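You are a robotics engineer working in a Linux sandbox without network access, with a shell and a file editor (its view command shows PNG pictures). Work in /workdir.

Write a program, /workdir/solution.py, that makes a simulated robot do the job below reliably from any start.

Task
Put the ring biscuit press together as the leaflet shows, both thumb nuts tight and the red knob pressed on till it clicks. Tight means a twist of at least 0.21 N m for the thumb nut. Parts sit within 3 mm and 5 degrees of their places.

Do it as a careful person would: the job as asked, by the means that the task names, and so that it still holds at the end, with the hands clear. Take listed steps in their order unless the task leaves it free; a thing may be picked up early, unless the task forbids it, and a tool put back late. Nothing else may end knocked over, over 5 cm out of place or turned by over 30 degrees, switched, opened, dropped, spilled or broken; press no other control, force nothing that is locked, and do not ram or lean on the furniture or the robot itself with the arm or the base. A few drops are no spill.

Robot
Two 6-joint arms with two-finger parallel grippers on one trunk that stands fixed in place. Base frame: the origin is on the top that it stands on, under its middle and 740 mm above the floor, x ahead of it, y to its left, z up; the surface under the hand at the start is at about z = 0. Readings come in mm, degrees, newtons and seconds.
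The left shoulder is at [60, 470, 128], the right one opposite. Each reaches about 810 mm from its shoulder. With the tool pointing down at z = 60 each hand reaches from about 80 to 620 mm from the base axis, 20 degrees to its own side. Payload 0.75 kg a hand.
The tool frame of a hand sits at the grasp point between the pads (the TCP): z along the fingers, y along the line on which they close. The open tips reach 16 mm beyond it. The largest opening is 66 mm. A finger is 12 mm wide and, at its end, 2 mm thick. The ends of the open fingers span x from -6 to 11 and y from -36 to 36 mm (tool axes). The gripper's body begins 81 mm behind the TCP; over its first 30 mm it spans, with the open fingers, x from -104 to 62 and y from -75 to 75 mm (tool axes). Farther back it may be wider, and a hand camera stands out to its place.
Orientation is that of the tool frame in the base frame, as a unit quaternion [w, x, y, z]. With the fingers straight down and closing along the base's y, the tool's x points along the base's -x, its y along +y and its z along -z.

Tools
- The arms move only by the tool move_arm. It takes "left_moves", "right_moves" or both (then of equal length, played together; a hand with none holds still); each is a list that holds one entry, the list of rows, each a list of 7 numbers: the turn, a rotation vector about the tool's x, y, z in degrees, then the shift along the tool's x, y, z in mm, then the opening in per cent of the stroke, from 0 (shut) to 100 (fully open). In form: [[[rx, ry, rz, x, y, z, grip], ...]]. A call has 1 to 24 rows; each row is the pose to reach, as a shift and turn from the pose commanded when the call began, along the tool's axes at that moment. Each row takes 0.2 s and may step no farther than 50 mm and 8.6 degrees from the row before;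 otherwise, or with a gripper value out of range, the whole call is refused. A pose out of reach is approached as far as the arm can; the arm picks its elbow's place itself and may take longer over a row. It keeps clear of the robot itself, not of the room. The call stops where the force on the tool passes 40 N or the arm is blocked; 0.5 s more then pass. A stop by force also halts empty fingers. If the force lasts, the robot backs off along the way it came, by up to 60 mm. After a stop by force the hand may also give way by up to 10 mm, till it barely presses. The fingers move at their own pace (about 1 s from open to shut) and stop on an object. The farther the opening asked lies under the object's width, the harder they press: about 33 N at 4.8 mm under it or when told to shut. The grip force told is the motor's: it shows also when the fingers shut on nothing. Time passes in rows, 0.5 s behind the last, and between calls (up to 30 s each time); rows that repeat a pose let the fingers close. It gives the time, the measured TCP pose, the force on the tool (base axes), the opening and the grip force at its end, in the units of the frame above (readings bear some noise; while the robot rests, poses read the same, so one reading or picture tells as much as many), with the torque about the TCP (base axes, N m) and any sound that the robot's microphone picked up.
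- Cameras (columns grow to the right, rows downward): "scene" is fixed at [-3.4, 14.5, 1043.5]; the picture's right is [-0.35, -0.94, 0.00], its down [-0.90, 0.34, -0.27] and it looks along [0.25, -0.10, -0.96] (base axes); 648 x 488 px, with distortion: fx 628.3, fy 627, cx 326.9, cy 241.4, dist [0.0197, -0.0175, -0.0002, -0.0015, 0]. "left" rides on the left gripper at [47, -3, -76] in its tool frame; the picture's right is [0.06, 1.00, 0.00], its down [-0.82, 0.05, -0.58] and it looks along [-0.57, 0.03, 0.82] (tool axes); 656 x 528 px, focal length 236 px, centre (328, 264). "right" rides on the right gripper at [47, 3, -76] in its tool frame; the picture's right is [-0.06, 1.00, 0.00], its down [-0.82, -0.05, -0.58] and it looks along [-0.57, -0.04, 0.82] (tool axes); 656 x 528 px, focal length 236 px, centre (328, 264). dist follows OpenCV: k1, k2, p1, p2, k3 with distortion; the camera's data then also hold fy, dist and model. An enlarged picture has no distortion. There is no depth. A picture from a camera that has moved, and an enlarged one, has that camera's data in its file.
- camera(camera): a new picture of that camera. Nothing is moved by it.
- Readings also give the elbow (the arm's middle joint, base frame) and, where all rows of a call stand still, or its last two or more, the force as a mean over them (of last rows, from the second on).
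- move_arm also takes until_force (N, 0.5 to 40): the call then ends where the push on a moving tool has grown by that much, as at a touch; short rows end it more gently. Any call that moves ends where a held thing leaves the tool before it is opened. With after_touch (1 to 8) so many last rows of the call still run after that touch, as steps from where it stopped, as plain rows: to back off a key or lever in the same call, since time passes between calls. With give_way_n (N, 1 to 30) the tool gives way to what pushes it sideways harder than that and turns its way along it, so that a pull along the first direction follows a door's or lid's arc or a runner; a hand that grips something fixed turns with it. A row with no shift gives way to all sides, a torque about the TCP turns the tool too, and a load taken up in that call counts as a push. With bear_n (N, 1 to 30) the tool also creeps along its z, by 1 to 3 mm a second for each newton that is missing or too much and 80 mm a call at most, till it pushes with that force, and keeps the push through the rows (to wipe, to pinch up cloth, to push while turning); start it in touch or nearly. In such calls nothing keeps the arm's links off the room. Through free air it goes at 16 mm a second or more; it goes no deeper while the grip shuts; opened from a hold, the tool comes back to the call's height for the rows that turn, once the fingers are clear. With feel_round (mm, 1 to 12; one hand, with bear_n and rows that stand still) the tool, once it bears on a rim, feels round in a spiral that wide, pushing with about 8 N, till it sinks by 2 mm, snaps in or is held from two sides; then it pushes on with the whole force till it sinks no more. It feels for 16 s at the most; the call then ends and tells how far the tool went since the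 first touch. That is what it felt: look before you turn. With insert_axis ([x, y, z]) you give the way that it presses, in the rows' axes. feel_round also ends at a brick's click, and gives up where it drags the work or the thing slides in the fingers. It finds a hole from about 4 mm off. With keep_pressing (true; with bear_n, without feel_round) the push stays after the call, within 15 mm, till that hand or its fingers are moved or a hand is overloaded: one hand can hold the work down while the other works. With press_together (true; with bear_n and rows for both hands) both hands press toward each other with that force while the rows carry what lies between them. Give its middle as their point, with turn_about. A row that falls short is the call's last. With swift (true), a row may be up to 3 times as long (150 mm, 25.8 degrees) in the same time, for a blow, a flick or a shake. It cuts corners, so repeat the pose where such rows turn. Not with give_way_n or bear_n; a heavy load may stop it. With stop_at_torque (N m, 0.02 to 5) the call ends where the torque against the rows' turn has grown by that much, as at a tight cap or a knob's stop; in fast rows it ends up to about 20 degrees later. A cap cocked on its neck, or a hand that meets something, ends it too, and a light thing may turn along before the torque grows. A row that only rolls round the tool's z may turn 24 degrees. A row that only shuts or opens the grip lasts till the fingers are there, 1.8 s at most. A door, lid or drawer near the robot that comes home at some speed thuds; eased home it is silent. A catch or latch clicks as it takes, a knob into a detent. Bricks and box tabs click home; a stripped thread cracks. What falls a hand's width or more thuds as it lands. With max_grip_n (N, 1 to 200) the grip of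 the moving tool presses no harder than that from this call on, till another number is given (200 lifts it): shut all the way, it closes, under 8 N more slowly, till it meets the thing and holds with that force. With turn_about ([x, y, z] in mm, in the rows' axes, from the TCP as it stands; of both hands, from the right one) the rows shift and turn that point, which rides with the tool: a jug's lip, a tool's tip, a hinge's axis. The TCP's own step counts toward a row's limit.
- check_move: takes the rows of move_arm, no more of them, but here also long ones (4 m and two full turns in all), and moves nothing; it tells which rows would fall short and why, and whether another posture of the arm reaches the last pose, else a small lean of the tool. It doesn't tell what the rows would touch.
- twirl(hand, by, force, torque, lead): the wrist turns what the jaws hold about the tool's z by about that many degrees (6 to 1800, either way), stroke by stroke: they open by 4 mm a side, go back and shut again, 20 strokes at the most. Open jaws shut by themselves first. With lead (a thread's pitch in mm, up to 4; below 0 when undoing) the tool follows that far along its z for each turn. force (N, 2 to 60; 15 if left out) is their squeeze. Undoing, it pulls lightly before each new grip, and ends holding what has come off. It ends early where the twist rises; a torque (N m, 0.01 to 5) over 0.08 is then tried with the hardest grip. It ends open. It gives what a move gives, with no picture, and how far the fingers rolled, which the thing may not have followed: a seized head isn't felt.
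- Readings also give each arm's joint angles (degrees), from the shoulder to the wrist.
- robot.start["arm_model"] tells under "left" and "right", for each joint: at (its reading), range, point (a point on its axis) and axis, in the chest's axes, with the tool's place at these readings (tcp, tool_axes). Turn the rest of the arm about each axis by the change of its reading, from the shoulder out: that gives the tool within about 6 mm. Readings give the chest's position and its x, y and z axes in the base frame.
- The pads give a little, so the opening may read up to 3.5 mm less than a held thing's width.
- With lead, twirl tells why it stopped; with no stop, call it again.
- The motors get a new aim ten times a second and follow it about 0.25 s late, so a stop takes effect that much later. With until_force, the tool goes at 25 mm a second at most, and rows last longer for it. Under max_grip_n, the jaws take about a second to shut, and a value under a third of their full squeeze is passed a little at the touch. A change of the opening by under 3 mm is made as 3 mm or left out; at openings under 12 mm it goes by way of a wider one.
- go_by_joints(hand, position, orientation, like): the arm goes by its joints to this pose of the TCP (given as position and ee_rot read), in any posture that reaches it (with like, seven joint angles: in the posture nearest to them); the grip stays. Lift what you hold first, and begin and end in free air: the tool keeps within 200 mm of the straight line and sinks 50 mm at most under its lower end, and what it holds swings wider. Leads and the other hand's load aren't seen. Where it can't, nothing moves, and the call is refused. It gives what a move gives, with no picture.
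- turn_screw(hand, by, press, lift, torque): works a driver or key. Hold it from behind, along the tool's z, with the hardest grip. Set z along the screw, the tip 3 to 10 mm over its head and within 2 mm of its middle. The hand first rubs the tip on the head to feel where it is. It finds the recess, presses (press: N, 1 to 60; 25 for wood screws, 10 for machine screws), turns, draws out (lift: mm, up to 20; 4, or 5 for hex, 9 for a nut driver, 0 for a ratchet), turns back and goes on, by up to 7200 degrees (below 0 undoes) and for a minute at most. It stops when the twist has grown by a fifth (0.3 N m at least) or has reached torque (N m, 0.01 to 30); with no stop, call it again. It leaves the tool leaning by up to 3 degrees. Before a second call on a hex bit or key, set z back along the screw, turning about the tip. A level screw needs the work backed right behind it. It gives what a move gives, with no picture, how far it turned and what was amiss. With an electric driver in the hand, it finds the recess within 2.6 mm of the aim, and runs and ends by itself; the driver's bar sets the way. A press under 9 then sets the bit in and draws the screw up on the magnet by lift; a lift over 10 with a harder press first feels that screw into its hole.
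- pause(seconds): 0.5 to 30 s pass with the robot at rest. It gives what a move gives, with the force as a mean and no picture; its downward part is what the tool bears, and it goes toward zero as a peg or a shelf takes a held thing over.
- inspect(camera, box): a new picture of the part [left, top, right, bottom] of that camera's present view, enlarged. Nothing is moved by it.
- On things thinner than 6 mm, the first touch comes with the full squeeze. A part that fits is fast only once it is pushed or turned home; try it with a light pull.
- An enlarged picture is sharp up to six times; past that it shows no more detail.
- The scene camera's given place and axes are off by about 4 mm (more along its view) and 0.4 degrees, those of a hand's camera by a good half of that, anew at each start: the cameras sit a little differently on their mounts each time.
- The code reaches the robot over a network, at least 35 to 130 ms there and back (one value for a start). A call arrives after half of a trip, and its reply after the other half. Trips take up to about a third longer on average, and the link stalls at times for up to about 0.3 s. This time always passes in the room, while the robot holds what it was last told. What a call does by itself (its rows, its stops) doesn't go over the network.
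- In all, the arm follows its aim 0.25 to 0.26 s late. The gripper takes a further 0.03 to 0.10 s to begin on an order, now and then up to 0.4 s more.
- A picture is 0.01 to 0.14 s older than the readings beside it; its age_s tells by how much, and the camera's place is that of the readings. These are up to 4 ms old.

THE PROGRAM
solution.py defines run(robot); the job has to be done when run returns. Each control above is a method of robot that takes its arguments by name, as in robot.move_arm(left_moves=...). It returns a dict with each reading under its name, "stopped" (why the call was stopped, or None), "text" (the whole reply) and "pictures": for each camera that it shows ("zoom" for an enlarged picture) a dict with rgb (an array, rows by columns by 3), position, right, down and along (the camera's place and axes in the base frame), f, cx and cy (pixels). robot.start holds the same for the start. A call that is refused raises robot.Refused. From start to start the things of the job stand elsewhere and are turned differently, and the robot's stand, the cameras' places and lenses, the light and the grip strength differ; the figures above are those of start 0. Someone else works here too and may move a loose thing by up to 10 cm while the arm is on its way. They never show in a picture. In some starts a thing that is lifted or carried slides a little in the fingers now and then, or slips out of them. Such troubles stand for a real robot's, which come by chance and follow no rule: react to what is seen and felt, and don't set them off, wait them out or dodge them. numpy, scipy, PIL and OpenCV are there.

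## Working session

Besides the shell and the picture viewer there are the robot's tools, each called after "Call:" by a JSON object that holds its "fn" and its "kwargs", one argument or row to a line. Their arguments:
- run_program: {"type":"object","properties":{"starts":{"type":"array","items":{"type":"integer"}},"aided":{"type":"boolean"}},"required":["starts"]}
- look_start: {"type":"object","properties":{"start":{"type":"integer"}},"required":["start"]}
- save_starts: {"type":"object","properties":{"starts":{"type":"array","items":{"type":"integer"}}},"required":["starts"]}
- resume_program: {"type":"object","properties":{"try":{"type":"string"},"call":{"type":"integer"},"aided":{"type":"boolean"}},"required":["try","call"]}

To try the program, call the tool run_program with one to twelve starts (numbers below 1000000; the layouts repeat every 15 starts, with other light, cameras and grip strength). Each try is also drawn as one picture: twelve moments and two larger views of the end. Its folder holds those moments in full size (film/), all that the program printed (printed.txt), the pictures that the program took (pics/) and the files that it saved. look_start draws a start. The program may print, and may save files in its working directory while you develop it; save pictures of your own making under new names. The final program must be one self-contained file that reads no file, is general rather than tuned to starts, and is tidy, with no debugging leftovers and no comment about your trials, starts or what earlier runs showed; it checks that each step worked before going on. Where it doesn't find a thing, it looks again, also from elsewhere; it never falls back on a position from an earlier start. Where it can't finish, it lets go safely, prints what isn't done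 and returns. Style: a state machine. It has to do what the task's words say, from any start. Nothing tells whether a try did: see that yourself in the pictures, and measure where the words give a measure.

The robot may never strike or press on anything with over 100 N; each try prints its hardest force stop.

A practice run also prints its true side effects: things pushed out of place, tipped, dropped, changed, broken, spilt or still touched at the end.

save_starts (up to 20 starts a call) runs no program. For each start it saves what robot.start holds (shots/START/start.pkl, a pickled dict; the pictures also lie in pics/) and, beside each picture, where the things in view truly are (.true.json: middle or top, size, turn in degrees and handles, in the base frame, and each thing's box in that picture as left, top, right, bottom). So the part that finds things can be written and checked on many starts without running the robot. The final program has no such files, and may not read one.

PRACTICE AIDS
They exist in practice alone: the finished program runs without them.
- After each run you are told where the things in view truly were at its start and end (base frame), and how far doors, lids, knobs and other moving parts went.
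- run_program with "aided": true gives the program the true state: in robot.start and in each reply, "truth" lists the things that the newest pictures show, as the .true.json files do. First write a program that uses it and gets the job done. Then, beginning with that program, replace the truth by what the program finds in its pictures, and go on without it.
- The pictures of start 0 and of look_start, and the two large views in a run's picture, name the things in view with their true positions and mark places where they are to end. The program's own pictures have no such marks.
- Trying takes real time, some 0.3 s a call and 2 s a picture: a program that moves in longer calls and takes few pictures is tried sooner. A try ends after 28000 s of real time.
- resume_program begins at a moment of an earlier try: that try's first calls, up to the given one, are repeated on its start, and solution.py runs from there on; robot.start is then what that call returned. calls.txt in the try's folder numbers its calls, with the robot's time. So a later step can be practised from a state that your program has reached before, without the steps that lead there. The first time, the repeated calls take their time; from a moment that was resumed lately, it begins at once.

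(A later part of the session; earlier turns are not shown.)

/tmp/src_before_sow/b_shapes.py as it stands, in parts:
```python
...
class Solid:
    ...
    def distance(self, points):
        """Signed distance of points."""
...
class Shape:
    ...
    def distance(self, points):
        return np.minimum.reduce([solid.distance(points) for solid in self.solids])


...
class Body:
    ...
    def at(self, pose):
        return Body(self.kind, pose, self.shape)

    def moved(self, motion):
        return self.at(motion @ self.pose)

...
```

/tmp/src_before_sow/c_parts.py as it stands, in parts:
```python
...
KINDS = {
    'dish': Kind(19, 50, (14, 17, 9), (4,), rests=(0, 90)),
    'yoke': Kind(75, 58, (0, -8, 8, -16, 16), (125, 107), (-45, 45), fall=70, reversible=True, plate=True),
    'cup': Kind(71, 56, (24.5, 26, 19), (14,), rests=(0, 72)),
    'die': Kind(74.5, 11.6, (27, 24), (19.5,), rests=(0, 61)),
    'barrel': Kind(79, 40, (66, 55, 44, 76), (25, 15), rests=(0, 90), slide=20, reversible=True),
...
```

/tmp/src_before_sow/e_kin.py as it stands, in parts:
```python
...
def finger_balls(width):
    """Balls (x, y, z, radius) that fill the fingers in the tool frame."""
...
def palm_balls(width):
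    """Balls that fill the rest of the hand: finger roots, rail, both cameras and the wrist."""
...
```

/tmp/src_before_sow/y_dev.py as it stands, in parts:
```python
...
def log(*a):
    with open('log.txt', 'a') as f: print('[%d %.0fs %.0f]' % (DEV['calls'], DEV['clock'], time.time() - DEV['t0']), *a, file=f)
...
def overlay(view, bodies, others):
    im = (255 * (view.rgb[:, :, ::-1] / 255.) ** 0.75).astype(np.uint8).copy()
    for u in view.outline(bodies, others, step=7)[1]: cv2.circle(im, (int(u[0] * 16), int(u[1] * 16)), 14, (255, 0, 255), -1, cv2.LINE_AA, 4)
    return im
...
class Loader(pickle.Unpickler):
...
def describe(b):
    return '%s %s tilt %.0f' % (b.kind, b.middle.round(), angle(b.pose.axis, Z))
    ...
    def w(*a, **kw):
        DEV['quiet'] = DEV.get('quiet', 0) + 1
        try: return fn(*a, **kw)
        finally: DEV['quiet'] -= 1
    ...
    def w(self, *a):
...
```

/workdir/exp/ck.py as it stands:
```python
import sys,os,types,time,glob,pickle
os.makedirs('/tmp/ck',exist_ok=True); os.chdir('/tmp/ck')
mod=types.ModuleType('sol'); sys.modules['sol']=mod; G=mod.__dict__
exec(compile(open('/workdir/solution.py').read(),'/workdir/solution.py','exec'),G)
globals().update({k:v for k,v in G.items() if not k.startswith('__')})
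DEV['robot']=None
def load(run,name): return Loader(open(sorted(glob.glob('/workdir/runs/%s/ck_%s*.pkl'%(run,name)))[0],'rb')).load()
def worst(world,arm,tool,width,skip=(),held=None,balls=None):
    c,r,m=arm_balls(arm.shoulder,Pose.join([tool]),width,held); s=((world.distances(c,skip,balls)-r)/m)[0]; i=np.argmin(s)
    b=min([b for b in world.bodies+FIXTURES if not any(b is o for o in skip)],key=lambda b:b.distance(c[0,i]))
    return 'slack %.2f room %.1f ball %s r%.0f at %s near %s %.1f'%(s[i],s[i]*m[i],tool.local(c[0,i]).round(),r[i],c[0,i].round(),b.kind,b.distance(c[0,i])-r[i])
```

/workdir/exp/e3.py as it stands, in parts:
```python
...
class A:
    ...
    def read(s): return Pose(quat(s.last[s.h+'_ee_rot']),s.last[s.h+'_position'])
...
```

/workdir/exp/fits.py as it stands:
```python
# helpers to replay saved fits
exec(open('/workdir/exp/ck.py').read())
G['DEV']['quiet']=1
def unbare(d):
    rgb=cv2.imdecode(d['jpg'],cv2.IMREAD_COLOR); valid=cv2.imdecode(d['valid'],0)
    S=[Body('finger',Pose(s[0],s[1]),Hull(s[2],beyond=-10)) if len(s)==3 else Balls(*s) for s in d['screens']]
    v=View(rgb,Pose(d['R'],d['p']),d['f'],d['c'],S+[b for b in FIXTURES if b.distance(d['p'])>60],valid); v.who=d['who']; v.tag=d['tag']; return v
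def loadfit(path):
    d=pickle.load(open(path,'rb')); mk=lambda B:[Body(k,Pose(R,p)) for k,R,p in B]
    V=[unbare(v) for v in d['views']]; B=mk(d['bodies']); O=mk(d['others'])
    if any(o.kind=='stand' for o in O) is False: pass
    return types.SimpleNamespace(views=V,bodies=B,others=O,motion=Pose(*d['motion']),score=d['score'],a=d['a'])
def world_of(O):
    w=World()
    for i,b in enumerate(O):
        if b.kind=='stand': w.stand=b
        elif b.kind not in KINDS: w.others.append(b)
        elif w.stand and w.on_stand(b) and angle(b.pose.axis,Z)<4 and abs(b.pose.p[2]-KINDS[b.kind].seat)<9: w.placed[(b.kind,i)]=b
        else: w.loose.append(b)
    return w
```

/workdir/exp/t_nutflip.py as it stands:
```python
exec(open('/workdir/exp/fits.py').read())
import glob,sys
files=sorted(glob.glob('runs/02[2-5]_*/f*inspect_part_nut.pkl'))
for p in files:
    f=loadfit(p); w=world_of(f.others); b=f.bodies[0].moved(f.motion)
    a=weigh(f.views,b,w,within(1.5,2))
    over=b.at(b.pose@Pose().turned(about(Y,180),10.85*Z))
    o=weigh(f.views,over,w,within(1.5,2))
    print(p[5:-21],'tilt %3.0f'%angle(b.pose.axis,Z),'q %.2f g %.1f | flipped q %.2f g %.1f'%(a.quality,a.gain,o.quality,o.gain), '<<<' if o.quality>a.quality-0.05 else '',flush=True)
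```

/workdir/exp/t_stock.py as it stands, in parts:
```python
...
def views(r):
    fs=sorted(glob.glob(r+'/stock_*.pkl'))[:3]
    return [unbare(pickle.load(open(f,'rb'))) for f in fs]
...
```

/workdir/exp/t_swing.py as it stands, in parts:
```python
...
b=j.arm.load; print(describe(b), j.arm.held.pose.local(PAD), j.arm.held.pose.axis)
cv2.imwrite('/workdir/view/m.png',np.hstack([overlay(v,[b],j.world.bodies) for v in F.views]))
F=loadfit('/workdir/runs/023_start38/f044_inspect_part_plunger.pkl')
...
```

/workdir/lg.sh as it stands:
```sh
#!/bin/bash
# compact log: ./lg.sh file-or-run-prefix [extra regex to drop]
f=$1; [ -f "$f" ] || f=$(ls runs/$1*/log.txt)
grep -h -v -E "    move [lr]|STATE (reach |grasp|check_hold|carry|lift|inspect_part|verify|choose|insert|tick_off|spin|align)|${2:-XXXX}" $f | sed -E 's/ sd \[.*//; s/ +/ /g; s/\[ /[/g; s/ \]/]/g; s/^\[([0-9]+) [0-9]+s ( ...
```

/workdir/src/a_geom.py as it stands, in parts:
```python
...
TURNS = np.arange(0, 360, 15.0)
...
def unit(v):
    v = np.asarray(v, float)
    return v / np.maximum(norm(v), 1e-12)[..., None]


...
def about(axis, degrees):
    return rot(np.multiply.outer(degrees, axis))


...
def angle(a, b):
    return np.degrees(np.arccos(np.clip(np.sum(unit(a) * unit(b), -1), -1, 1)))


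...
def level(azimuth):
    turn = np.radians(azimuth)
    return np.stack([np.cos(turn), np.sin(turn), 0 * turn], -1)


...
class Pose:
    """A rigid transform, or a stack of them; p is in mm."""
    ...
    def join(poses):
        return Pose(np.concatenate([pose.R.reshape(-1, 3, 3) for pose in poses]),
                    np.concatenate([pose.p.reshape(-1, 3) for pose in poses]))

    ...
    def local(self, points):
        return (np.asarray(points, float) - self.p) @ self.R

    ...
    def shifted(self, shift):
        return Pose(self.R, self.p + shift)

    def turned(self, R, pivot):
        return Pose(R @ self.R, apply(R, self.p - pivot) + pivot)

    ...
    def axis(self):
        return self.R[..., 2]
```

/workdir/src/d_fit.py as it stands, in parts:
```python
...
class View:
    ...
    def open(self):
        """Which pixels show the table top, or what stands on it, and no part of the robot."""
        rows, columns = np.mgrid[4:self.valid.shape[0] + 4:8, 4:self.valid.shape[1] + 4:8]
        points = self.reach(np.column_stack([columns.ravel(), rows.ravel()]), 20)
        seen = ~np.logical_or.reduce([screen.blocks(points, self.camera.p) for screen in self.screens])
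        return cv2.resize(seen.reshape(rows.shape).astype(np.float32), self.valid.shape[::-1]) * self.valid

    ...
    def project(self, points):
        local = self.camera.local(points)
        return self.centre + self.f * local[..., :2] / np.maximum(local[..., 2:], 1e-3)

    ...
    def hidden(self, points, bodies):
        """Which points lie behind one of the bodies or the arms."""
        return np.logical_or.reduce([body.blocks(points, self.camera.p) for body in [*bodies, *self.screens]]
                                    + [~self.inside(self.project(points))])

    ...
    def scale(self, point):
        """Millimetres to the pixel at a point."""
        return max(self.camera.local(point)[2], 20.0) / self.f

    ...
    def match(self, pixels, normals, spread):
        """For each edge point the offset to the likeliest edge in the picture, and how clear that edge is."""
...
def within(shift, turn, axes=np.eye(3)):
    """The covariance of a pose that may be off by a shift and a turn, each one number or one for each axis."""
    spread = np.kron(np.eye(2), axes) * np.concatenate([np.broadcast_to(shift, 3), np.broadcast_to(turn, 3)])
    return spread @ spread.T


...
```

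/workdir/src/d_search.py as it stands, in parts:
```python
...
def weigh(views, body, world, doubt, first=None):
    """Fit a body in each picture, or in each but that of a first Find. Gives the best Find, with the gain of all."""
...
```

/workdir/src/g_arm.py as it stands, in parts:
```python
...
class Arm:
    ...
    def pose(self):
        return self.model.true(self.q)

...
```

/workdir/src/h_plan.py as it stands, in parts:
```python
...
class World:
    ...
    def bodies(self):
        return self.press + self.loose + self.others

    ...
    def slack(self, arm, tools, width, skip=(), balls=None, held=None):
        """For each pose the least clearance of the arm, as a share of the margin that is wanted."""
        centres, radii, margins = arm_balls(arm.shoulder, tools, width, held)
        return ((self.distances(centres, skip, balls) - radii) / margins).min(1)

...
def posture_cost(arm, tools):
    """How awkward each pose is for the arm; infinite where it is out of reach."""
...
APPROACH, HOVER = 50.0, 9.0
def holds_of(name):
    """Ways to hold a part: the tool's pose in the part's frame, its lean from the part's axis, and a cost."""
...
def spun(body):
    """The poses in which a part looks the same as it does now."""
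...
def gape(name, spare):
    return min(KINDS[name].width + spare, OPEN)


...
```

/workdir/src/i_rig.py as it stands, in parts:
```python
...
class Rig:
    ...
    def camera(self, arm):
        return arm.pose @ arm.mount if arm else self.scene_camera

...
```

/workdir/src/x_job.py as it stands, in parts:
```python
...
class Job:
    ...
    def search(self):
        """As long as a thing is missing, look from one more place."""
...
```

```bash
cd /workdir && sed -i "s#'runs/02#'/workdir/runs/02#; s#p\[5:-21\]#p[14:-21]#" exp/t_nutflip.py; export OMP_NUM_THREADS=1 OPENBLAS_NUM_THREADS=1; time python exp/t_nutflip.py
```

```text
022_start35/f075 tilt   0 q 0.54 g 2.4 | flipped q 0.34 g 0.3 
022_start35/f085 tilt   2 q 0.00 g -1.2 | flipped q 0.00 g -1.2 <<<
022_start35/f086 tilt   1 q 0.55 g 2.3 | flipped q 0.33 g 0.2 
022_start35/f088 tilt   1 q 0.55 g 2.6 | flipped q 0.33 g 0.1 
022_start36/f072 tilt   1 q 0.60 g 3.0 | flipped q 0.40 g 0.9 
022_start36/f100 tilt   1 q 0.57 g 2.9 | flipped q 0.38 g 0.7 
022_start39/f071 tilt   0 q 0.61 g 3.3 | flipped q 0.36 g 0.5 
022_start39/f072 tilt   0 q 0.57 g 3.1 | flipped q 0.35 g 0.4 
022_start39/f082 tilt  43 q 0.60 g 2.7 | flipped q 0.36 g 0.2 
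022_start41/f076 tilt  40 q 0.60 g 2.6 | flipped q 0.33 g -0.1 
022_start41/f086 tilt  10 q 0.61 g 2.8 | flipped q 0.38 g -0.7 
022_start43/f145 tilt   2 q 0.57 g 2.8 | flipped q 0.39 g 0.8 
022_start43/f155 tilt   1 q 0.59 g 2.9 | flipped q 0.40 g 0.9 
022_start46/f093 tilt   1 q 0.62 g 3.1 | flipped q 0.36 g 0.5 
022_start46/f103 tilt   1 q 0.64 g 3.2 | flipped q 0.38 g 0.7 
023_start38/f090 tilt  37 q 0.58 g 2.5 | flipped q 0.33 g -0.1 
023_start38/f100 tilt   1 q 0.56 g 2.8 | flipped q 0.35 g 0.3 
023_start45/f078 tilt   1 q 0.50 g 2.2 | flipped q 0.32 g 0.1 
023_start45/f094 tilt   1 q 0.56 g 2.6 | flipped q 0.35 g 0.3 
023_start47/f084 tilt   0 q 0.57 g 2.8 | flipped q 0.37 g 0.2 
023_start47/f085 tilt   0 q 0.59 g 3.1 | flipped q 0.36 g -0.0 
023_start47/f095 tilt   1 q 0.61 g 3.0 | flipped q 0.42 g 1.0 
023_start48/f072 tilt   1 q 0.53 g 2.3 | flipped q 0.33 g 0.2 
023_start48/f082 tilt  12 q 0.56 g 2.3 | flipped q 0.33 g 0.2 
023_start49/f074 tilt  38 q 0.58 g 2.6 | flipped q 0.34 g -0.0 
023_start49/f084 tilt  45 q 0.63 g 2.7 | flipped q 0.38 g 0.4 
023_start51/f070 tilt   1 q 0.61 g 3.1 | flipped q 0.40 g 0.9 
023_start51/f080 tilt   2 q 0.53 g 2.2 | flipped q 0.35 g 0.4 
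023_start55/f072 tilt   0 q 0.62 g 3.1 | flipped q 0.37 g 0.6 
023_start55/f082 tilt  85 q 0.41 g 1.0 | flipped q 0.28 g -0.3 
023_start55/f086 tilt  90 q 0.52 g 2.0 | flipped q 0.34 g 0.3 
023_start58/f074 tilt   1 q 0.57 g 2.7 | flipped q 0.36 g 0.5 
023_start58/f084 tilt   1 q 0.56 g 2.6 | flipped q 0.38 g 0.7 
024_start60/f077 tilt   1 q 0.56 g 2.7 | flipped q 0.35 g 0.4 
024_start60/f087 tilt   1 q 0.57 g 2.9 | flipped q 0.32 g 0.1 
024_start61/f077 tilt   0 q 0.61 g 3.1 | flipped q 0.38 g 0.7 
024_start61/f087 tilt   1 q 0.58 g 2.8 | flipped q 0.36 g 0.5 
024_start62/f072 tilt   1 q 0.61 g 3.2 | flipped q 0.37 g 0.1 
024_start62/f082 tilt   1 q 0.55 g 2.4 | flipped q 0.34 g 0.3 
024_start63/f074 tilt   1 q 0.58 g 2.8 | flipped q 0.37 g 0.6 
024_start63/f084 tilt  12 q 0.59 g 2.5 | flipped q 0.39 g 0.7 
024_start64/f073 tilt  38 q 0.55 g 2.3 | flipped q 0.34 g 0.2 
024_start64/f083 tilt  47 q 0.57 g 2.2 | flipped q 0.39 g 0.6 
024_start68/f076 tilt  37 q 0.56 g 2.3 | flipped q 0.34 g 0.0 
024_start68/f086 tilt   0 q 0.62 g 3.2 | flipped q 0.36 g 0.5 
024_start68/f087 tilt   1 q 0.57 g 2.4 | flipped q 0.33 g 0.2 
024_start70/f094 tilt   1 q 0.59 g 3.0 | flipped q 0.39 g 0.8 
024_start70/f104 tilt  85 q 0.45 g 1.5 | flipped q 0.30 g -0.1 
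024_start70/f108 tilt  89 q 0.61 g 2.8 | flipped q 0.39 g 0.8 
024_start73/f090 tilt   1 q 0.53 g 2.4 | flipped q 0.33 g 0.2 
024_start73/f100 tilt   1 q 0.58 g 2.9 | flipped q 0.37 g 0.6 
025_start65/f101 tilt   1 q 0.54 g 2.5 | flipped q 0.35 g 0.4 
025_start65/f110 tilt   1 q 0.58 g 2.9 | flipped q 0.35 g 0.4 
025_start65/f120 tilt  96 q 0.46 g 1.5 | flipped q 0.32 g 0.5 
025_start65/f124 tilt  90 q 0.53 g 2.0 | flipped q 0.33 g 0.2 
025_start66/f079 tilt   1 q 0.55 g 2.5 | flipped q 0.34 g 0.2 
025_start66/f087 tilt   1 q 0.53 g 2.3 | flipped q 0.33 g 0.1 
025_start66/f099 tilt   1 q 0.56 g 2.7 | flipped q 0.36 g 0.5 
025_start67/f138 tilt   1 q 0.58 g 2.9 | flipped q 0.37 g 0.6 
025_start67/f146 tilt  11 q 0.63 g 3.2 | flipped q 0.38 g -0.4 
025_start67/f156 tilt   1 q 0.55 g 2.7 | flipped q 0.35 g 0.4 
025_start69/f086 tilt   1 q 0.60 g 2.8 | flipped q 0.43 g 1.2 
025_start69/f087 tilt   1 q 0.55 g 2.6 | flipped q 0.42 g 0.9 
025_start69/f095 tilt  44 q 0.63 g 3.0 | flipped q 0.40 g 0.6 
025_start69/f105 tilt   0 q 0.63 g 3.5 | flipped q 0.41 g 1.0 
025_start71/f096 tilt  39 q 0.57 g 2.3 | flipped q 0.32 g -0.1 
025_start71/f104 tilt  10 q 0.49 g 2.0 | flipped q 0.33 g -1.0 
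025_start71/f117 tilt   1 q 0.51 g 2.0 | flipped q 0.47 g 1.4 <<<
025_start72/f096 tilt   1 q 0.55 g 2.6 | flipped q 0.36 g 0.5 
025_start72/f104 tilt  48 q 0.60 g 2.7 | flipped q 0.38 g 0.5 
025_start72/f129 tilt  91 q 0.52 g 1.7 | flipped q 0.47 g 1.6 <<<
025_start72/f130 tilt  90 q 0.48 g 1.6 | flipped q 0.53 g 1.7 <<<
025_start74/f114 tilt   1 q 0.56 g 2.8 | flipped q 0.36 g 0.5 
025_start74/f122 tilt  11 q 0.57 g 1.5 | flipped q 0.27 g -0.9 
025_start74/f132 tilt   1 q 0.53 g 2.5 | flipped q 0.35 g 0.4 
025_start75/f101 tilt   0 q 0.55 g 2.5 | flipped q 0.35 g 0.4 
025_start75/f109 tilt   1 q 0.62 g 3.1 | flipped q 0.37 g 0.6 
025_start75/f119 tilt   0 q 0.60 g 3.2 | flipped q 0.35 g 0.4 
025_start75/f124 tilt  37 q 0.55 g 2.3 | flipped q 0.27 g -0.6 
025_start75/f125 tilt  15 q 0.29 g -0.2 | flipped q 0.18 g -1.2 
real	0m49.659s
user	0m49.979s
sys	0m3.479s
```

```bash
cd /workdir && cat > exp/t_nut2.py <<'EOF'
exec(open('/workdir/exp/fits.py').read())
ims=[]
for p,flip in (('025_start71/f117',1),('025_start72/f130',1),('025_start72/f129',1),('024_start70/f108',0),('025_start65/f124',0),('023_start55/f086',0)):
    f=loadfit('/workdir/runs/%s_inspect_part_nut.pkl'%p); w=world_of(f.others); b=f.bodies[0].moved(f.motion)
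    if flip: b=b.at(b.pose@Pose().turned(about(Y,180),10.85*Z))
    o=weigh(f.views,b,w,within(1.5,2)); v=f.views[0]
    c=v.project(o.body.middle).astype(int); r=int(22/v.scale(o.body.middle))
    im=overlay(v,[o.body],f.others); raw=(255*(v.rgb[:,:,::-1]/255.)**0.75).astype(np.uint8)
    cut=lambda a:cv2.resize(cv2.copyMakeBorder(a,300,300,300,300,0)[c[1]-r+300:c[1]+r+300,c[0]-r+300:c[0]+r+300],(330,330),interpolation=cv2.INTER_CUBIC)
    ims.append(np.vstack([cut(raw),cut(im)]))
cv2.imwrite('/workdir/view/m.png',np.hstack(ims))
EOF
python exp/t_nut2.py
```

```text
(no output)
```

View /workdir/view/m.png

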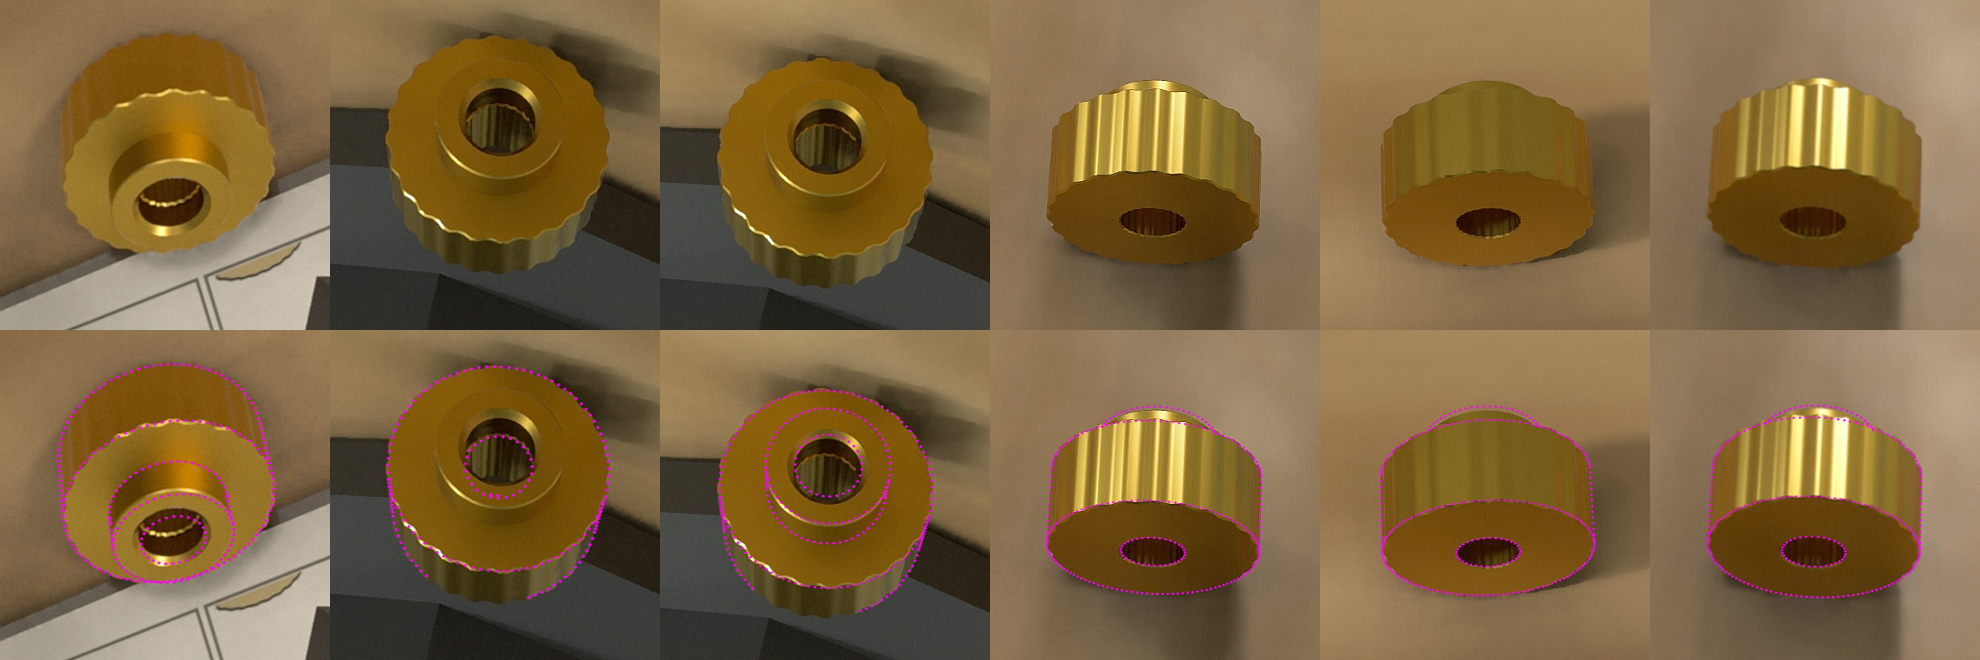

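```bash
cd /workdir && cat > exp/t_nut3.py <<'EOF'
exec(open('/workdir/exp/fits.py').read())
files=sorted(glob.glob('/workdir/runs/02[2-5]_*/f*inspect_part_nut.pkl'))
def ring(view,b,w,r,z,m=10.85,k=1.5,mm=0.35):
    facing=b.pose.local(view.camera.p)[2]<m
    rim,onward=(b.pose(r*level(TURNS+t)+Z*(z if facing else 2*m-z)) for t in (0,1))
    pixels,shown=view.project(rim),~view.hidden(rim,w.bodies)
    normals,spread=unit(view.project(onward)-pixels)[:,::-1]*[-1,1],max(mm/view.scale(b.middle),0.8)
    off,clear=view.match(pixels,normals,spread)
    return (clear*(np.abs(off)<k*spread))[shown].mean()
for p in files:
    f=loadfit(p); w=world_of(f.others); b=f.bodies[0].moved(f.motion); v=f.views[0]
    l=b.pose.local(v.camera.p)
    print(p[14:-21],'view %3.0f sc %.2f'%(angle(l,Z),v.scale(b.middle)),' '.join('%.2f'%ring(v,b,w,r,z) for r,z in ((7.8,0),(7.5,0.3),(7.2,0),(7.8,1),(5.2,0),(7.8,5.7))),flush=True)
EOF
export OMP_NUM_THREADS=1 OPENBLAS_NUM_THREADS=1; python exp/t_nut3.py | sort -k7 -n | awk 'NR<4 || NR>56'
```

```text
022_start35/f085 view  45 sc 0.14 0.07 0.07 0.07 0.04 0.08 0.09
024_start62/f082 view  38 sc 0.13 0.27 0.07 0.14 0.23 0.16 0.07
025_start66/f079 view  37 sc 0.13 0.26 0.16 0.14 0.22 0.18 0.07
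023_start48/f082 view  42 sc 0.12 0.38 0.36 0.42 0.32 0.24 0.11
025_start69/f105 view  54 sc 0.12 0.41 0.37 0.36 0.34 0.46 0.37
023_start49/f084 view  45 sc 0.13 0.37 0.38 0.39 0.34 0.16 0.08
025_start69/f095 view  59 sc 0.12 0.36 0.38 0.33 0.39 0.37 0.34
025_start67/f138 view  42 sc 0.11 0.48 0.39 0.35 0.27 0.21 0.10
025_start67/f146 view  67 sc 0.11 0.33 0.39 0.34 0.26 0.20 0.13
024_start68/f076 view  52 sc 0.12 0.34 0.42 0.36 0.42 0.49 0.16
022_start43/f155 view  40 sc 0.13 0.48 0.43 0.46 0.41 0.27 0.21
024_start61/f087 view  40 sc 0.13 0.53 0.43 0.43 0.27 0.31 0.22
025_start75/f109 view  42 sc 0.13 0.40 0.43 0.47 0.32 0.24 0.15
022_start43/f145 view  40 sc 0.12 0.49 0.44 0.44 0.31 0.33 0.21
025_start69/f086 view  36 sc 0.13 0.44 0.44 0.48 0.56 0.41 0.43
024_start64/f083 view  35 sc 0.12 0.40 0.45 0.37 0.40 0.35 0.27
023_start47/f095 view  37 sc 0.14 0.57 0.46 0.43 0.48 0.46 0.43
025_start75/f124 view  59 sc 0.11 0.36 0.46 0.48 0.45 0.36 0.17
023_start47/f085 view  46 sc 0.11 0.35 0.51 0.52 0.59 0.42 0.31
025_start69/f087 view  36 sc 0.11 0.55 0.51 0.52 0.57 0.49 0.42
024_start61/f077 view  43 sc 0.13 0.48 0.53 0.42 0.43 0.33 0.27
023_start47/f084 view  46 sc 0.11 0.34 0.55 0.44 0.54 0.42 0.36
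025_start72/f129 view  26 sc 0.12 0.74 0.62 0.40 0.78 0.88 0.59
025_start71/f117 view  40 sc 0.13 0.73 0.63 0.47 0.69 0.81 0.62
025_start72/f130 view 151 sc 0.13 0.74 0.72 0.35 0.72 0.89 0.62
023_start55/f082 view  90 sc 0.10 0.88 0.80 0.89 0.14 0.91 0.76
024_start70/f104 view  91 sc 0.10 0.90 0.84 0.95 0.45 0.95 0.78
```

```bash
cd /workdir && W=200 ./lg.sh 025_start72 "fit f|weigh (le|bo|kn)" | sed -n '/INJECTED DROP nut/,$p' | grep -v "world:" | head -70; grep -h "placed" runs/02[3-5]*/log.txt -B0 | wc -l
```

```text
416 1804 INJECTED DROP nut [214 189 190] tilt 2
417 1806 SOUND heard thud
418 1808 TROUBLE carry let go on purpose
418 1808 STATE recover ('nut', -1)
419 1810 STATE survey ('nut', -1)
438 1851 weigh nut [365 195 12] tilt 50 q 0.72 g 2.4
438 1856 find nut nut [173 -404 14] tilt 88 q 0.64 g 2.4 scene
438 1857 STATE audit ('nut', -1)
440 1872 truth [266.0, 14.0, 176.0] tilt 0 yaw 91.0 mine-truth [-9.1 15.75 -0.22] tilt 1.2
440 1872 STATE search ('nut', -1)
440 1873 plan nut [365 195 12] tilt 50 left seat cost 0.5 pad [-0 0 12] lean 52 pick q [-43 20 104 3 54 -46] put q [-85 23 77 54 69 -87] at [258.6 -32.21 189]
443 1886 truth [374.0, 178.0, 12.0] tilt 48 yaw -22.0 mine-truth [-9.98 17.12 1.31] tilt 48.1
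443 1886 weigh nut [364 195 13] tilt 48 q 0.60 g 2.8
443 1887 find nut nut [365 195 11] tilt 47 q 0.64 g 1.6 left
449 1898 truth [373.0, 180.0, 60.0] tilt 49 yaw -22.0 mine-truth [-9.25 17.14 -0.32] tilt 48.9
449 1898 truth [373.0, 180.0, 60.0] tilt 49 yaw -22.0 mine-truth [-9.2 17.15 -0.39] tilt 48.9
449 1899 truth [373.0, 180.0, 60.0] tilt 49 yaw -22.0 mine-truth [-9.16 17.16 -0.46] tilt 48.8
449 1899 in hand: pad [-2.36 0.01 12.26] axis [-0.8 -0 -0.61]
453 1924 truth [268.0, -47.0, 219.0] tilt 0 yaw -29.0 mine-truth [-8.94 15.44 -0] tilt 0.9
453 1924 truth [268.0, -47.0, 219.0] tilt 0 yaw -29.0 mine-truth [-8.93 15.44 -0.01] tilt 0.8
453 1924 in hand: pad [-2.78 -0.15 12.41] axis [-0.8 -0.01 -0.61]
458 1938 gate 11 offset [0 0 0] height 6.0 True
463 1951 truth [267.0, -48.0, 197.0] tilt 0 yaw -30.0 mine-truth [-8.58 15.38 0.2] tilt 0.5
463 1951 placed [-62.34 0.21 189.2] tilt 0.5
463 1951 STATE reach_nut ('nut', -1)
469 1979 turning right lean 0 first -172.5 arc 240.0
472 1994 turned 240.0 twist -0.02 []
475 2009 turned 480.0 twist -0.04 []
477 2027 turned 720.0 twist 0.02 []
479 2044 turned 960.0 twist 0.00 []
481 2056 turned 1200.0 twist -0.01 []
483 2074 turned 1440.0 twist -0.04 []
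485 2089 turned 1680.0 twist 0.00 []
487 2104 turned 1920.0 twist 0.02 []
489 2113 turned 2076.0 twist -0.01 []
490 2114 turned 2076.0 twist -0.00 []
490 2114 STATE tighten ('nut', -1)
502 2173 turned 2296.0 twist -0.02 [0.02 0.06 0.07 0.05 0.1 0.05 0.03 0.06 0.04 0.01]
502 2173 turned 2296.0 twist -0.02 [0.02 0.06 0.07 0.05 0.1 0.05 0.03 0.06 0.04 0.01]
502 2173 STATE tighten ('nut', -1)
509 2200 turned 2296.0 twist 0.06 [0.02 0.06 0.07 0.05 0.1 0.05 0.03 0.06 0.04 0.01 0.05 0.09 0.29 0.38]
509 2200 STATE check_nut ('nut', -1)
511 2205 truth [267.0, -48.0, 190.0] tilt 0 yaw 133.0 mine-truth [-8.6 15.55 -0.28] tilt 0.2
511 2304 TROUBLE choose no way to take it
511 2304 STATE recover ('nut', 1)
511 2304 STATE survey ('nut', 1)
530 2396 find nut nut [167 -403 8] tilt 2 q 0.45 g 1.2 scene
530 2399 STATE audit ('nut', 1)
530 2399 STATE search ('nut', 1)
530 2529 TROUBLE choose no way to take it
530 2529 STATE recover ('nut', 1)
530 2529 STATE survey ('nut', 1)
547 2598 find nut nut [173 -417 11] tilt 42 q 0.52 g 1.4 left
547 2599 STATE audit ('nut', 1)
547 2599 STATE search ('nut', 1)
547 2711 TROUBLE choose no way to take it
547 2711 STATE recover ('nut', 1)
547 2711 STATE survey ('nut', 1)
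564 2779 find nut nut [169 -412 16] tilt 124 q 0.40 g 1.7 right
564 2780 STATE audit ('nut', 1)
564 2780 STATE search ('nut', 1)
564 2862 TROUBLE choose no way to take it
564 2862 STATE recover ('nut', 1)
564 2862 STATE survey ('nut', 1)
581 2926 find nut nut [171 -418 9] tilt 32 q 0.54 g 1.3 left
581 2928 STATE audit ('nut', 1)
581 2928 STATE search ('nut', 1)
581 3015 TROUBLE choose no way to take it
581 3015 STATE recover ('nut', 1)
581 3015 STATE survey ('nut', 1)
569
```

```bash
cd /workdir && python - <<'EOF'
import glob,re,collections
D=collections.defaultdict(list)
for f in sorted(glob.glob('runs/02[2-5]*/log.txt')):
    step=None
    for l in open(f):
        m=re.search(r"STATE \w+ \('(\w+)'",l)
        if m: step=m.group(1)
        m=re.search(r"placed \[\s*(\S+)\s+(\S+)\s+([-\d.]+)\s*\]",l)
        if m: D[step].append(float(m.group(3)))
for k,v in D.items():
    v=sorted(v); print(k,len(v),v[:4],v[len(v)//2],v[-3:])
EOF
ls runs/025_start72/stock*scene.jpg | tail -3
```

```text
dish 30 [18.57, 18.63, 18.78, 18.79] 18.91 [19.02, 19.07, 19.12]
cup 30 [70.55, 70.58, 70.59, 70.68] 70.94 [71.12, 71.16, 71.16]
die 30 [74.43, 74.45, 74.57, 74.59] 74.92 [75.37, 75.55, 75.57]
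barrel 30 [78.59, 78.69, 78.69, 79.29] 79.9 [80.43, 80.45, 80.9]
plunger 30 [103.92, 104.71, 104.74, 104.74] 104.96 [105.26, 105.39, 105.49]
sleeve 60 [84.36, 84.44, 84.45, 84.45] 84.74 [85.23, 85.4, 85.47]
bridge 30 [168.56, 169.19, 169.22, 169.23] 169.55 [169.99, 170.16, 170.26]
nut 59 [177.29, 187.6, 188.27, 188.51] 189.24 [189.73, 189.85, 189.96]
knob 27 [222.39, 222.43, 222.47, 222.48] 222.76 [223.17, 223.19, 223.42]
yoke 29 [74.23, 74.46, 74.52, 74.56] 74.68 [74.9, 74.97, 75.0]
runs/025_start72/stock_122_scene.jpg
runs/025_start72/stock_125_scene.jpg
runs/025_start72/stock_131_scene.jpg
```

```bash
cd /workdir && ls runs/025_start72/film | tail -4; ls runs/025_start72/stock_1[23]*.jpg; python - <<'EOF'
import cv2,numpy as np
a=cv2.imread('runs/025_start72/stock_125_scene.jpg'); print(a.shape)
b=cv2.imread('runs/025_start72/stock_127_right.jpg'); print(None if b is None else b.shape)
h=900
f=lambda i:cv2.resize(i,(int(i.shape[1]*h/i.shape[0]),h),interpolation=cv2.INTER_AREA)
cv2.imwrite('view/m.png',np.hstack([f(a),f(b)]))
EOF
W=200 ./lg.sh 025_start72 "fit f|weigh (le|bo|kn)" | sed -n '/INJECTED DROP nut/,$p' | grep -v "world:" | tail -n +71 | head -40
```

```text
08_684s.png
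09_851s.png
10_1130s.png
11_1215s.png
runs/025_start72/stock_120_left.jpg
runs/025_start72/stock_121_right.jpg
runs/025_start72/stock_122_scene.jpg
runs/025_start72/stock_123_left.jpg
runs/025_start72/stock_124_right.jpg
runs/025_start72/stock_125_scene.jpg
runs/025_start72/stock_126_left.jpg
runs/025_start72/stock_127_right.jpg
runs/025_start72/stock_131_scene.jpg
runs/025_start72/stock_132_left.jpg
runs/025_start72/stock_133_right.jpg
(1444, 1912, 3)
(1045, 1298, 3)
598 3088 find nut nut [171 -413 15] tilt 95 q 0.56 g 1.5 left
598 3089 STATE audit ('nut', 1)
598 3089 STATE search ('nut', 1)
598 3101 plan nut [171 -413 15] tilt 95 right ASIDE tilt 0 cost 10.1 pad [2.38 0 15.83] lean 52 pick q [20 9 136 4 79 162] put q [85 24 118 -4 90 -3] at [90 -280 0]
602 3147 truth [182.0, -427.0, 14.0] tilt 90 yaw -66.0 mine-truth [-12.45 14.46 0.46] tilt 90.7
602 3147 weigh nut [170 -413 14] tilt 91 q 0.50 g 1.6
602 3148 find nut nut [174 -410 14] tilt 92 q 0.67 g 0.7 right
603 3152 truth [182.0, -427.0, 14.0] tilt 90 yaw -66.0 mine-truth [-7.78 16.64 0.14] tilt 90.5
603 3152 weigh nut [174 -410 14] tilt 90 q 0.49 g 0.7
603 3210 TROUBLE choose no way to take it
603 3210 STATE recover ('nut', 1)
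603 3210 STATE survey ('nut', 1)
622 3284 find nut nut [173 -403 14] tilt 88 q 0.65 g 1.2 scene
622 3285 STATE audit ('nut', 1)
622 3285 STATE search ('nut', 1)
622 3357 TROUBLE choose no way to take it
622 3357 STATE finish ('nut', 1)
622 3357 STATE recover ('nut', 1)
622 3357 END cpu 981
```

View /workdir/view/m.png

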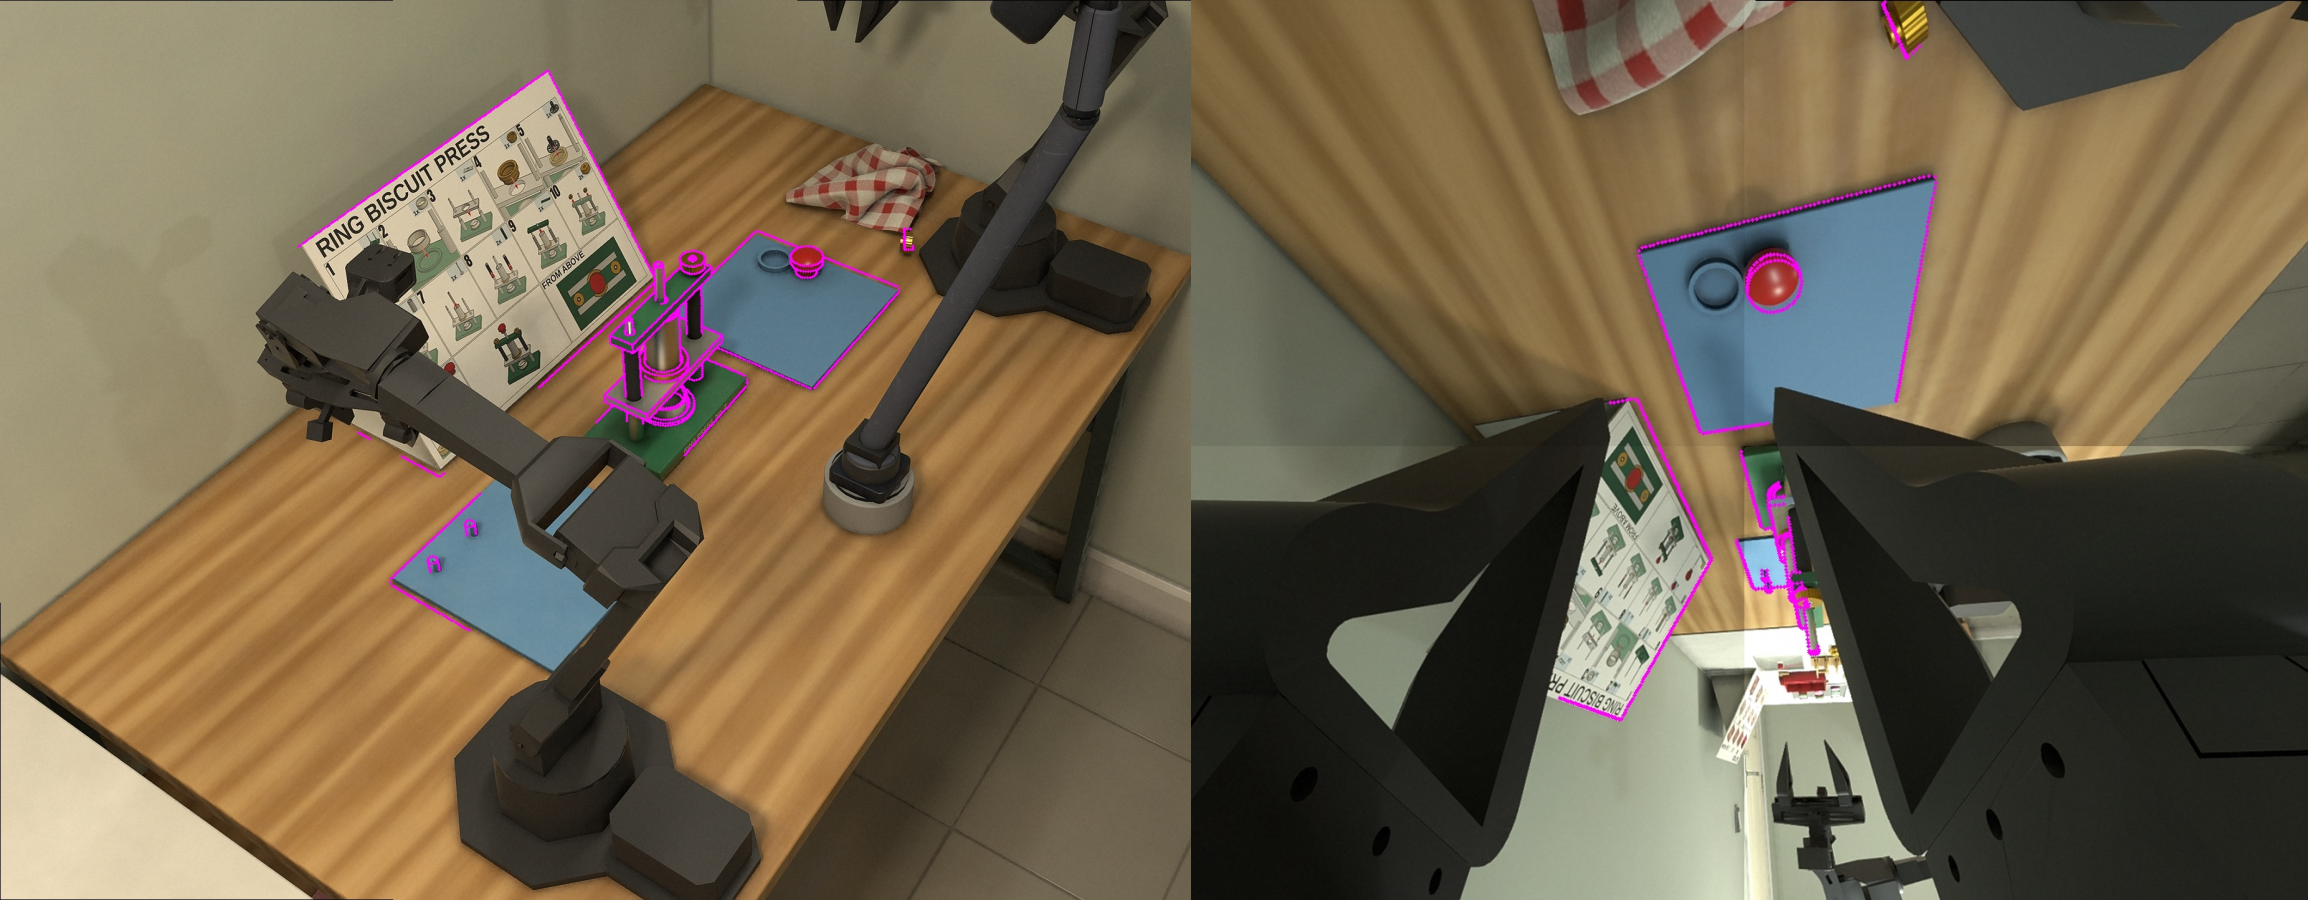

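```bash
cd /workdir && ls runs/025_start72/ck_6* runs/025_start72/ck_51* && cat src/e_kin.py | sed -n 1,79p && cat > exp/t_foot.py <<'EOF'
exec(open('/workdir/exp/ck.py').read())
job=load('025_start72','603_choose'); w=job.world
part=[b for b in w.loose if b.kind=='nut'][0]; print(describe(part),part.pose.axis)
arm=job.rig.arms[1]; kind=KINDS['nut']; poses=spun(part); res=[]
bare,palm,fingers=part.at(Pose()),palm_balls(kind.width),finger_balls(kind.width+3)
for hold,lean,cost in holds_of('nut'):
    if np.min(bare.distance(hold(palm[:, :3])) - palm[:, 3]) < 5 or np.min(bare.distance(hold(fingers[:, :3])) - fingers[:, 3]) < 0: continue
    picks=poses@hold; picks=picks[picks.axis[:,2]<-0.2]
    if not len(picks): continue
    passed=Pose.join([picks.shifted(s) for s in (0*Z,-APPROACH*picks.axis,APPROACH*Z)])
    c=posture_cost(arm,passed).reshape(3,-1).mean(0)
    for i in np.flatnonzero(np.isfinite(c)):
        sh=np.vstack([np.outer([0,15,30,APPROACH],-picks[i].axis),np.outer([20,APPROACH],Z)])
        s=w.slack(arm,picks[i].shifted(sh),gape('nut',16),[part])
        res.append((s.min(),lean,c[i],picks[i],s,sh))
res.sort(key=lambda r:-r[0]); print(len(res))
for r in res[:12]:
    k=np.argmin(r[4]); print('%.2f lean %.0f post %.1f'%r[:3],r[3].axis,r[4],worst(w,arm,r[3].shifted(r[5][k]),gape('nut',16),[part]))
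EOF
python exp/t_foot.py
```

```text
runs/025_start72/ck_511_choose.pkl
runs/025_start72/ck_511_recover.pkl
runs/025_start72/ck_511_survey.pkl
runs/025_start72/ck_603_choose.pkl
runs/025_start72/ck_603_recover.pkl
runs/025_start72/ck_603_survey.pkl
runs/025_start72/ck_622_choose.pkl
runs/025_start72/ck_622_recover.pkl
# ---------------------------------------------------------------- the arm's build

SHOULDERS = {'left': np.array([60, 470, 128.0]), 'right': np.array([60, -470, 128.0])}
UPPER_ARM, UPPER_BEND, FOREARM, HAND = 305.85, 11.227, 300.0, 199.7
TOOL_AXES = np.array([[0, 0, 1], [0, 1, 0], [-1, 0, 0.0]])
JOINT_LOW = np.array([-170, -95, 34, -150, 12, -168.0])
JOINT_HIGH = np.array([170, 66, 168, 150, 119, 168.0])
OPEN = 66.0
PAD, TIP = np.array([3.0, 0, 9.0]), np.array([3.8, 0, 16.5])
FINGER = np.array([(16.5, -1.1, 8.7, 0, 2.4), (-33, -21.1, 18.1, 6.1, 26.4), (-58, -29, 28, 9, 28)])


def tool_rotation(azimuth, tilt):
    """The tool pointing down, leaning by tilt toward an azimuth, with its camera on the near side."""
    return about(Z, azimuth) @ about(Y, 90 - tilt) @ TOOL_AXES


def chain(shoulder, q):
    """Tool pose, and a point on and the direction of each joint's axis."""
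    q = np.asarray(q).T
    waist = about(Z, q[0])
    elbow = shoulder + (waist @ about(Y, q[1] + UPPER_BEND))[..., 2] * UPPER_ARM
    fore = waist @ about(Y, q[1] + q[2] - 90)
    wrist = elbow + fore[..., 0] * FOREARM
    rolled = fore @ about(X, q[3])
    R = rolled @ about(Y, q[4]) @ about(X, q[5]) @ TOOL_AXES
    points = np.stack(np.broadcast_arrays(shoulder, shoulder, elbow, wrist, wrist, wrist), -2)
    axes = np.stack([waist[..., 2], waist[..., 1], waist[..., 1], fore[..., 0], rolled[..., 1], R[..., 2]], -2)
    return Pose(R, wrist + R[..., 2] * HAND), points, axes


def joints_for(shoulder, tool):
    """Joint angles (elbow up, wrist bent down) for a tool pose, or as near to it as the arm stretches."""
    to_wrist = tool.p - tool.axis * HAND - shoulder
    span = np.clip(norm(to_wrist), 10, UPPER_ARM + FOREARM - 2.5)
    rise = 90 - angle(to_wrist, Z)
    at_shoulder, at_wrist = (np.degrees(np.arccos(np.clip((span ** 2 + a ** 2 - b ** 2) / (2 * span * a), -1, 1)))
                             for a, b in ((UPPER_ARM, FOREARM), (FOREARM, UPPER_ARM)))
    waist, lift, dip = heading(to_wrist), 90 - rise - at_shoulder - UPPER_BEND, at_wrist - rise
    M = about(Y, -dip) @ about(Z, -waist) @ tool.R @ TOOL_AXES.T
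    hand = np.degrees([np.arctan2(M[..., 1, 0], -M[..., 2, 0]), np.arccos(np.clip(M[..., 0, 0], -1, 1)),
                       np.arctan2(M[..., 0, 1], M[..., 0, 2])])
    return np.stack([waist, lift, dip - lift + 90, *hand], -1)


def finger(side, width, grown=0.0):
    """The hull of a finger in the tool frame; grown, it is the part of the picture that the finger may hide."""
    rows = FINGER if grown else FINGER[:2]
    corners = [(x, side * (width / 2 + y), z + grown) for z, x0, x1, y0, y1 in rows
               for x in (x0 - grown, x1 + grown) for y in (y0 - grown, y1 + grown)]
    if grown:
        corners += [(x, side * (width / 2 + y), -81) for x in (-24, 24) for y in (2, 32)]
    return Hull(np.array(corners), beyond=-10)


@lru_cache(None)
def finger_balls(width):
    """Balls (x, y, z, radius) that fill the fingers in the tool frame."""
    balls = []
    for z in (15, 11, 6, 0, -8, -18, -30, -44):
        x0, x1, y0, y1 = (np.interp(z, FINGER[::-1, 0], column) for column in FINGER[::-1, 1:].T)
        radius = (y1 - y0) / 2
        balls += [(x, side * (width / 2 + y0 + radius), z, radius) for side in (1, -1)
                  for x in np.linspace(x0 + 0.7 * radius, x1 - 0.7 * radius, 4)]
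    return np.array(balls)


@lru_cache(None)
def palm_balls(width):
    """Balls that fill the rest of the hand: finger roots, rail, both cameras and the wrist."""
    balls = [(x, side * (width / 2 + 18), z, 13) for side in (1, -1) for x, z in ((-17, -54), (17, -54), (0, -70))]
    balls += [(x, y, -93, 14) for x in (-10, 10) for y in np.linspace(-65, 65, 9)]
    balls += [(x, y, -102, 5) for x in (-29, 29) for y in np.linspace(-70, 70, 11)]
    balls += [(52, 0, -85, 13), (33, 0, -90, 8), (-30, 0, -97, 9), (-48, 0, -132, 14)]
    balls += [(x, y, z, 15) for x, z in ((-91, -117), (-70, -129)) for y in (-10, 10)]
    balls += [(-8, 0, -125, 30), (0, 0, -160, 38), (0, 0, -200, 45)]
    return np.array(balls, float)


nut [ 170. -413.   14.] tilt 91 [ 0.9   0.43 -0.01]
1422
-0.24 lean -60 post 1.4 [-0.37 -0.42 -0.83] [ 0.45  2.48  4.12  5.68 -0.24 -0.24] slack -0.24 room -0.2 ball [-1. 23. 15.] r1 at [ 181. -433.   40.] near foot -0.2
-0.31 lean -52 post 1.4 [-0.47 -0.45 -0.76] [ 1.25  4.05  5.82  6.46 -0.31 -0.31] slack -0.31 room -0.3 ball [-1. 23. 15.] r1 at [ 180. -432.   40.] near foot -0.3
-0.34 lean -68 post 1.3 [-0.46  0.05 -0.89] [ 0.01  1.14  2.39  3.86 -0.19 -0.34] slack -0.34 room -0.3 ball [-1. 23. 15.] r1 at [ 180. -432.   57.] near foot -0.3
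-0.41 lean -68 post 1.3 [-0.25 -0.38 -0.89] [-0.41  0.79  2.12  4.08 -0.41 -0.36] slack -0.41 room -1.8 ball [-13.  37. -30.] r10 at [ 187. -431.   67.] near foot -1.8
-0.44 lean -60 post 1.3 [-0.56 -0.02 -0.83] [ 1.29  2.72  4.38  4.63 -0.38 -0.44] slack -0.44 room -0.4 ball [-1. 23. 15.] r1 at [ 180. -432.   58.] near foot -0.4
-0.47 lean -52 post 1.4 [-0.65 -0.08 -0.76] [ 1.61  4.28  5.5   5.46 -0.47 -0.47] slack -0.47 room -0.5 ball [-1. 23. 15.] r1 at [ 180. -432.   28.] near foot -0.5
-1.09 lean 75 post 0.0 [-0.14 -0.34 -0.93] [-0.59  0.57  1.75  2.2  -1.09 -1.09] slack -1.09 room -1.1 ball [  8. -23.  15.] r1 at [ 180. -433.   39.] near foot -1.1
-1.11 lean 75 post 0.0 [-0.24 -0.12 -0.96] [ 0.03  0.82  2.2   2.06 -1.11 -1.11] slack -1.11 room -1.1 ball [  8. -23.  15.] r1 at [ 180. -434.   33.] near foot -1.1
-1.23 lean 82 post 0.0 [-0.13 -0.06 -0.99] [-1.23 -0.54  0.31  0.37 -1.09 -1.09] slack -1.23 room -8.1 ball [ 17. -40. -54.] r13 at [ 188. -448.   82.] near foot -8.1
-1.26 lean -75 post 1.2 [-0.35  0.11 -0.93] [-1.26 -0.56  0.45  3.2  -1.26 -0.76] slack -1.26 room -5.7 ball [-13. -37. -30.] r10 at [ 161. -390.   67.] near foot -5.7
-1.26 lean 68 post 0.0 [-0.36 -0.17 -0.92] [ 0.93  2.27  3.79  3.67 -1.26 -1.26] slack -1.26 room -1.3 ball [  8. -23.  15.] r1 at [ 180. -434.   34.] near foot -1.3
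-1.27 lean 68 post 0.0 [-0.25 -0.38 -0.89] [ 0.12  2.12  3.74  4.45 -1.27 -1.27] slack -1.27 room -1.3 ball [  8. -23.  15.] r1 at [ 180. -433.   40.] near foot -1.3
```

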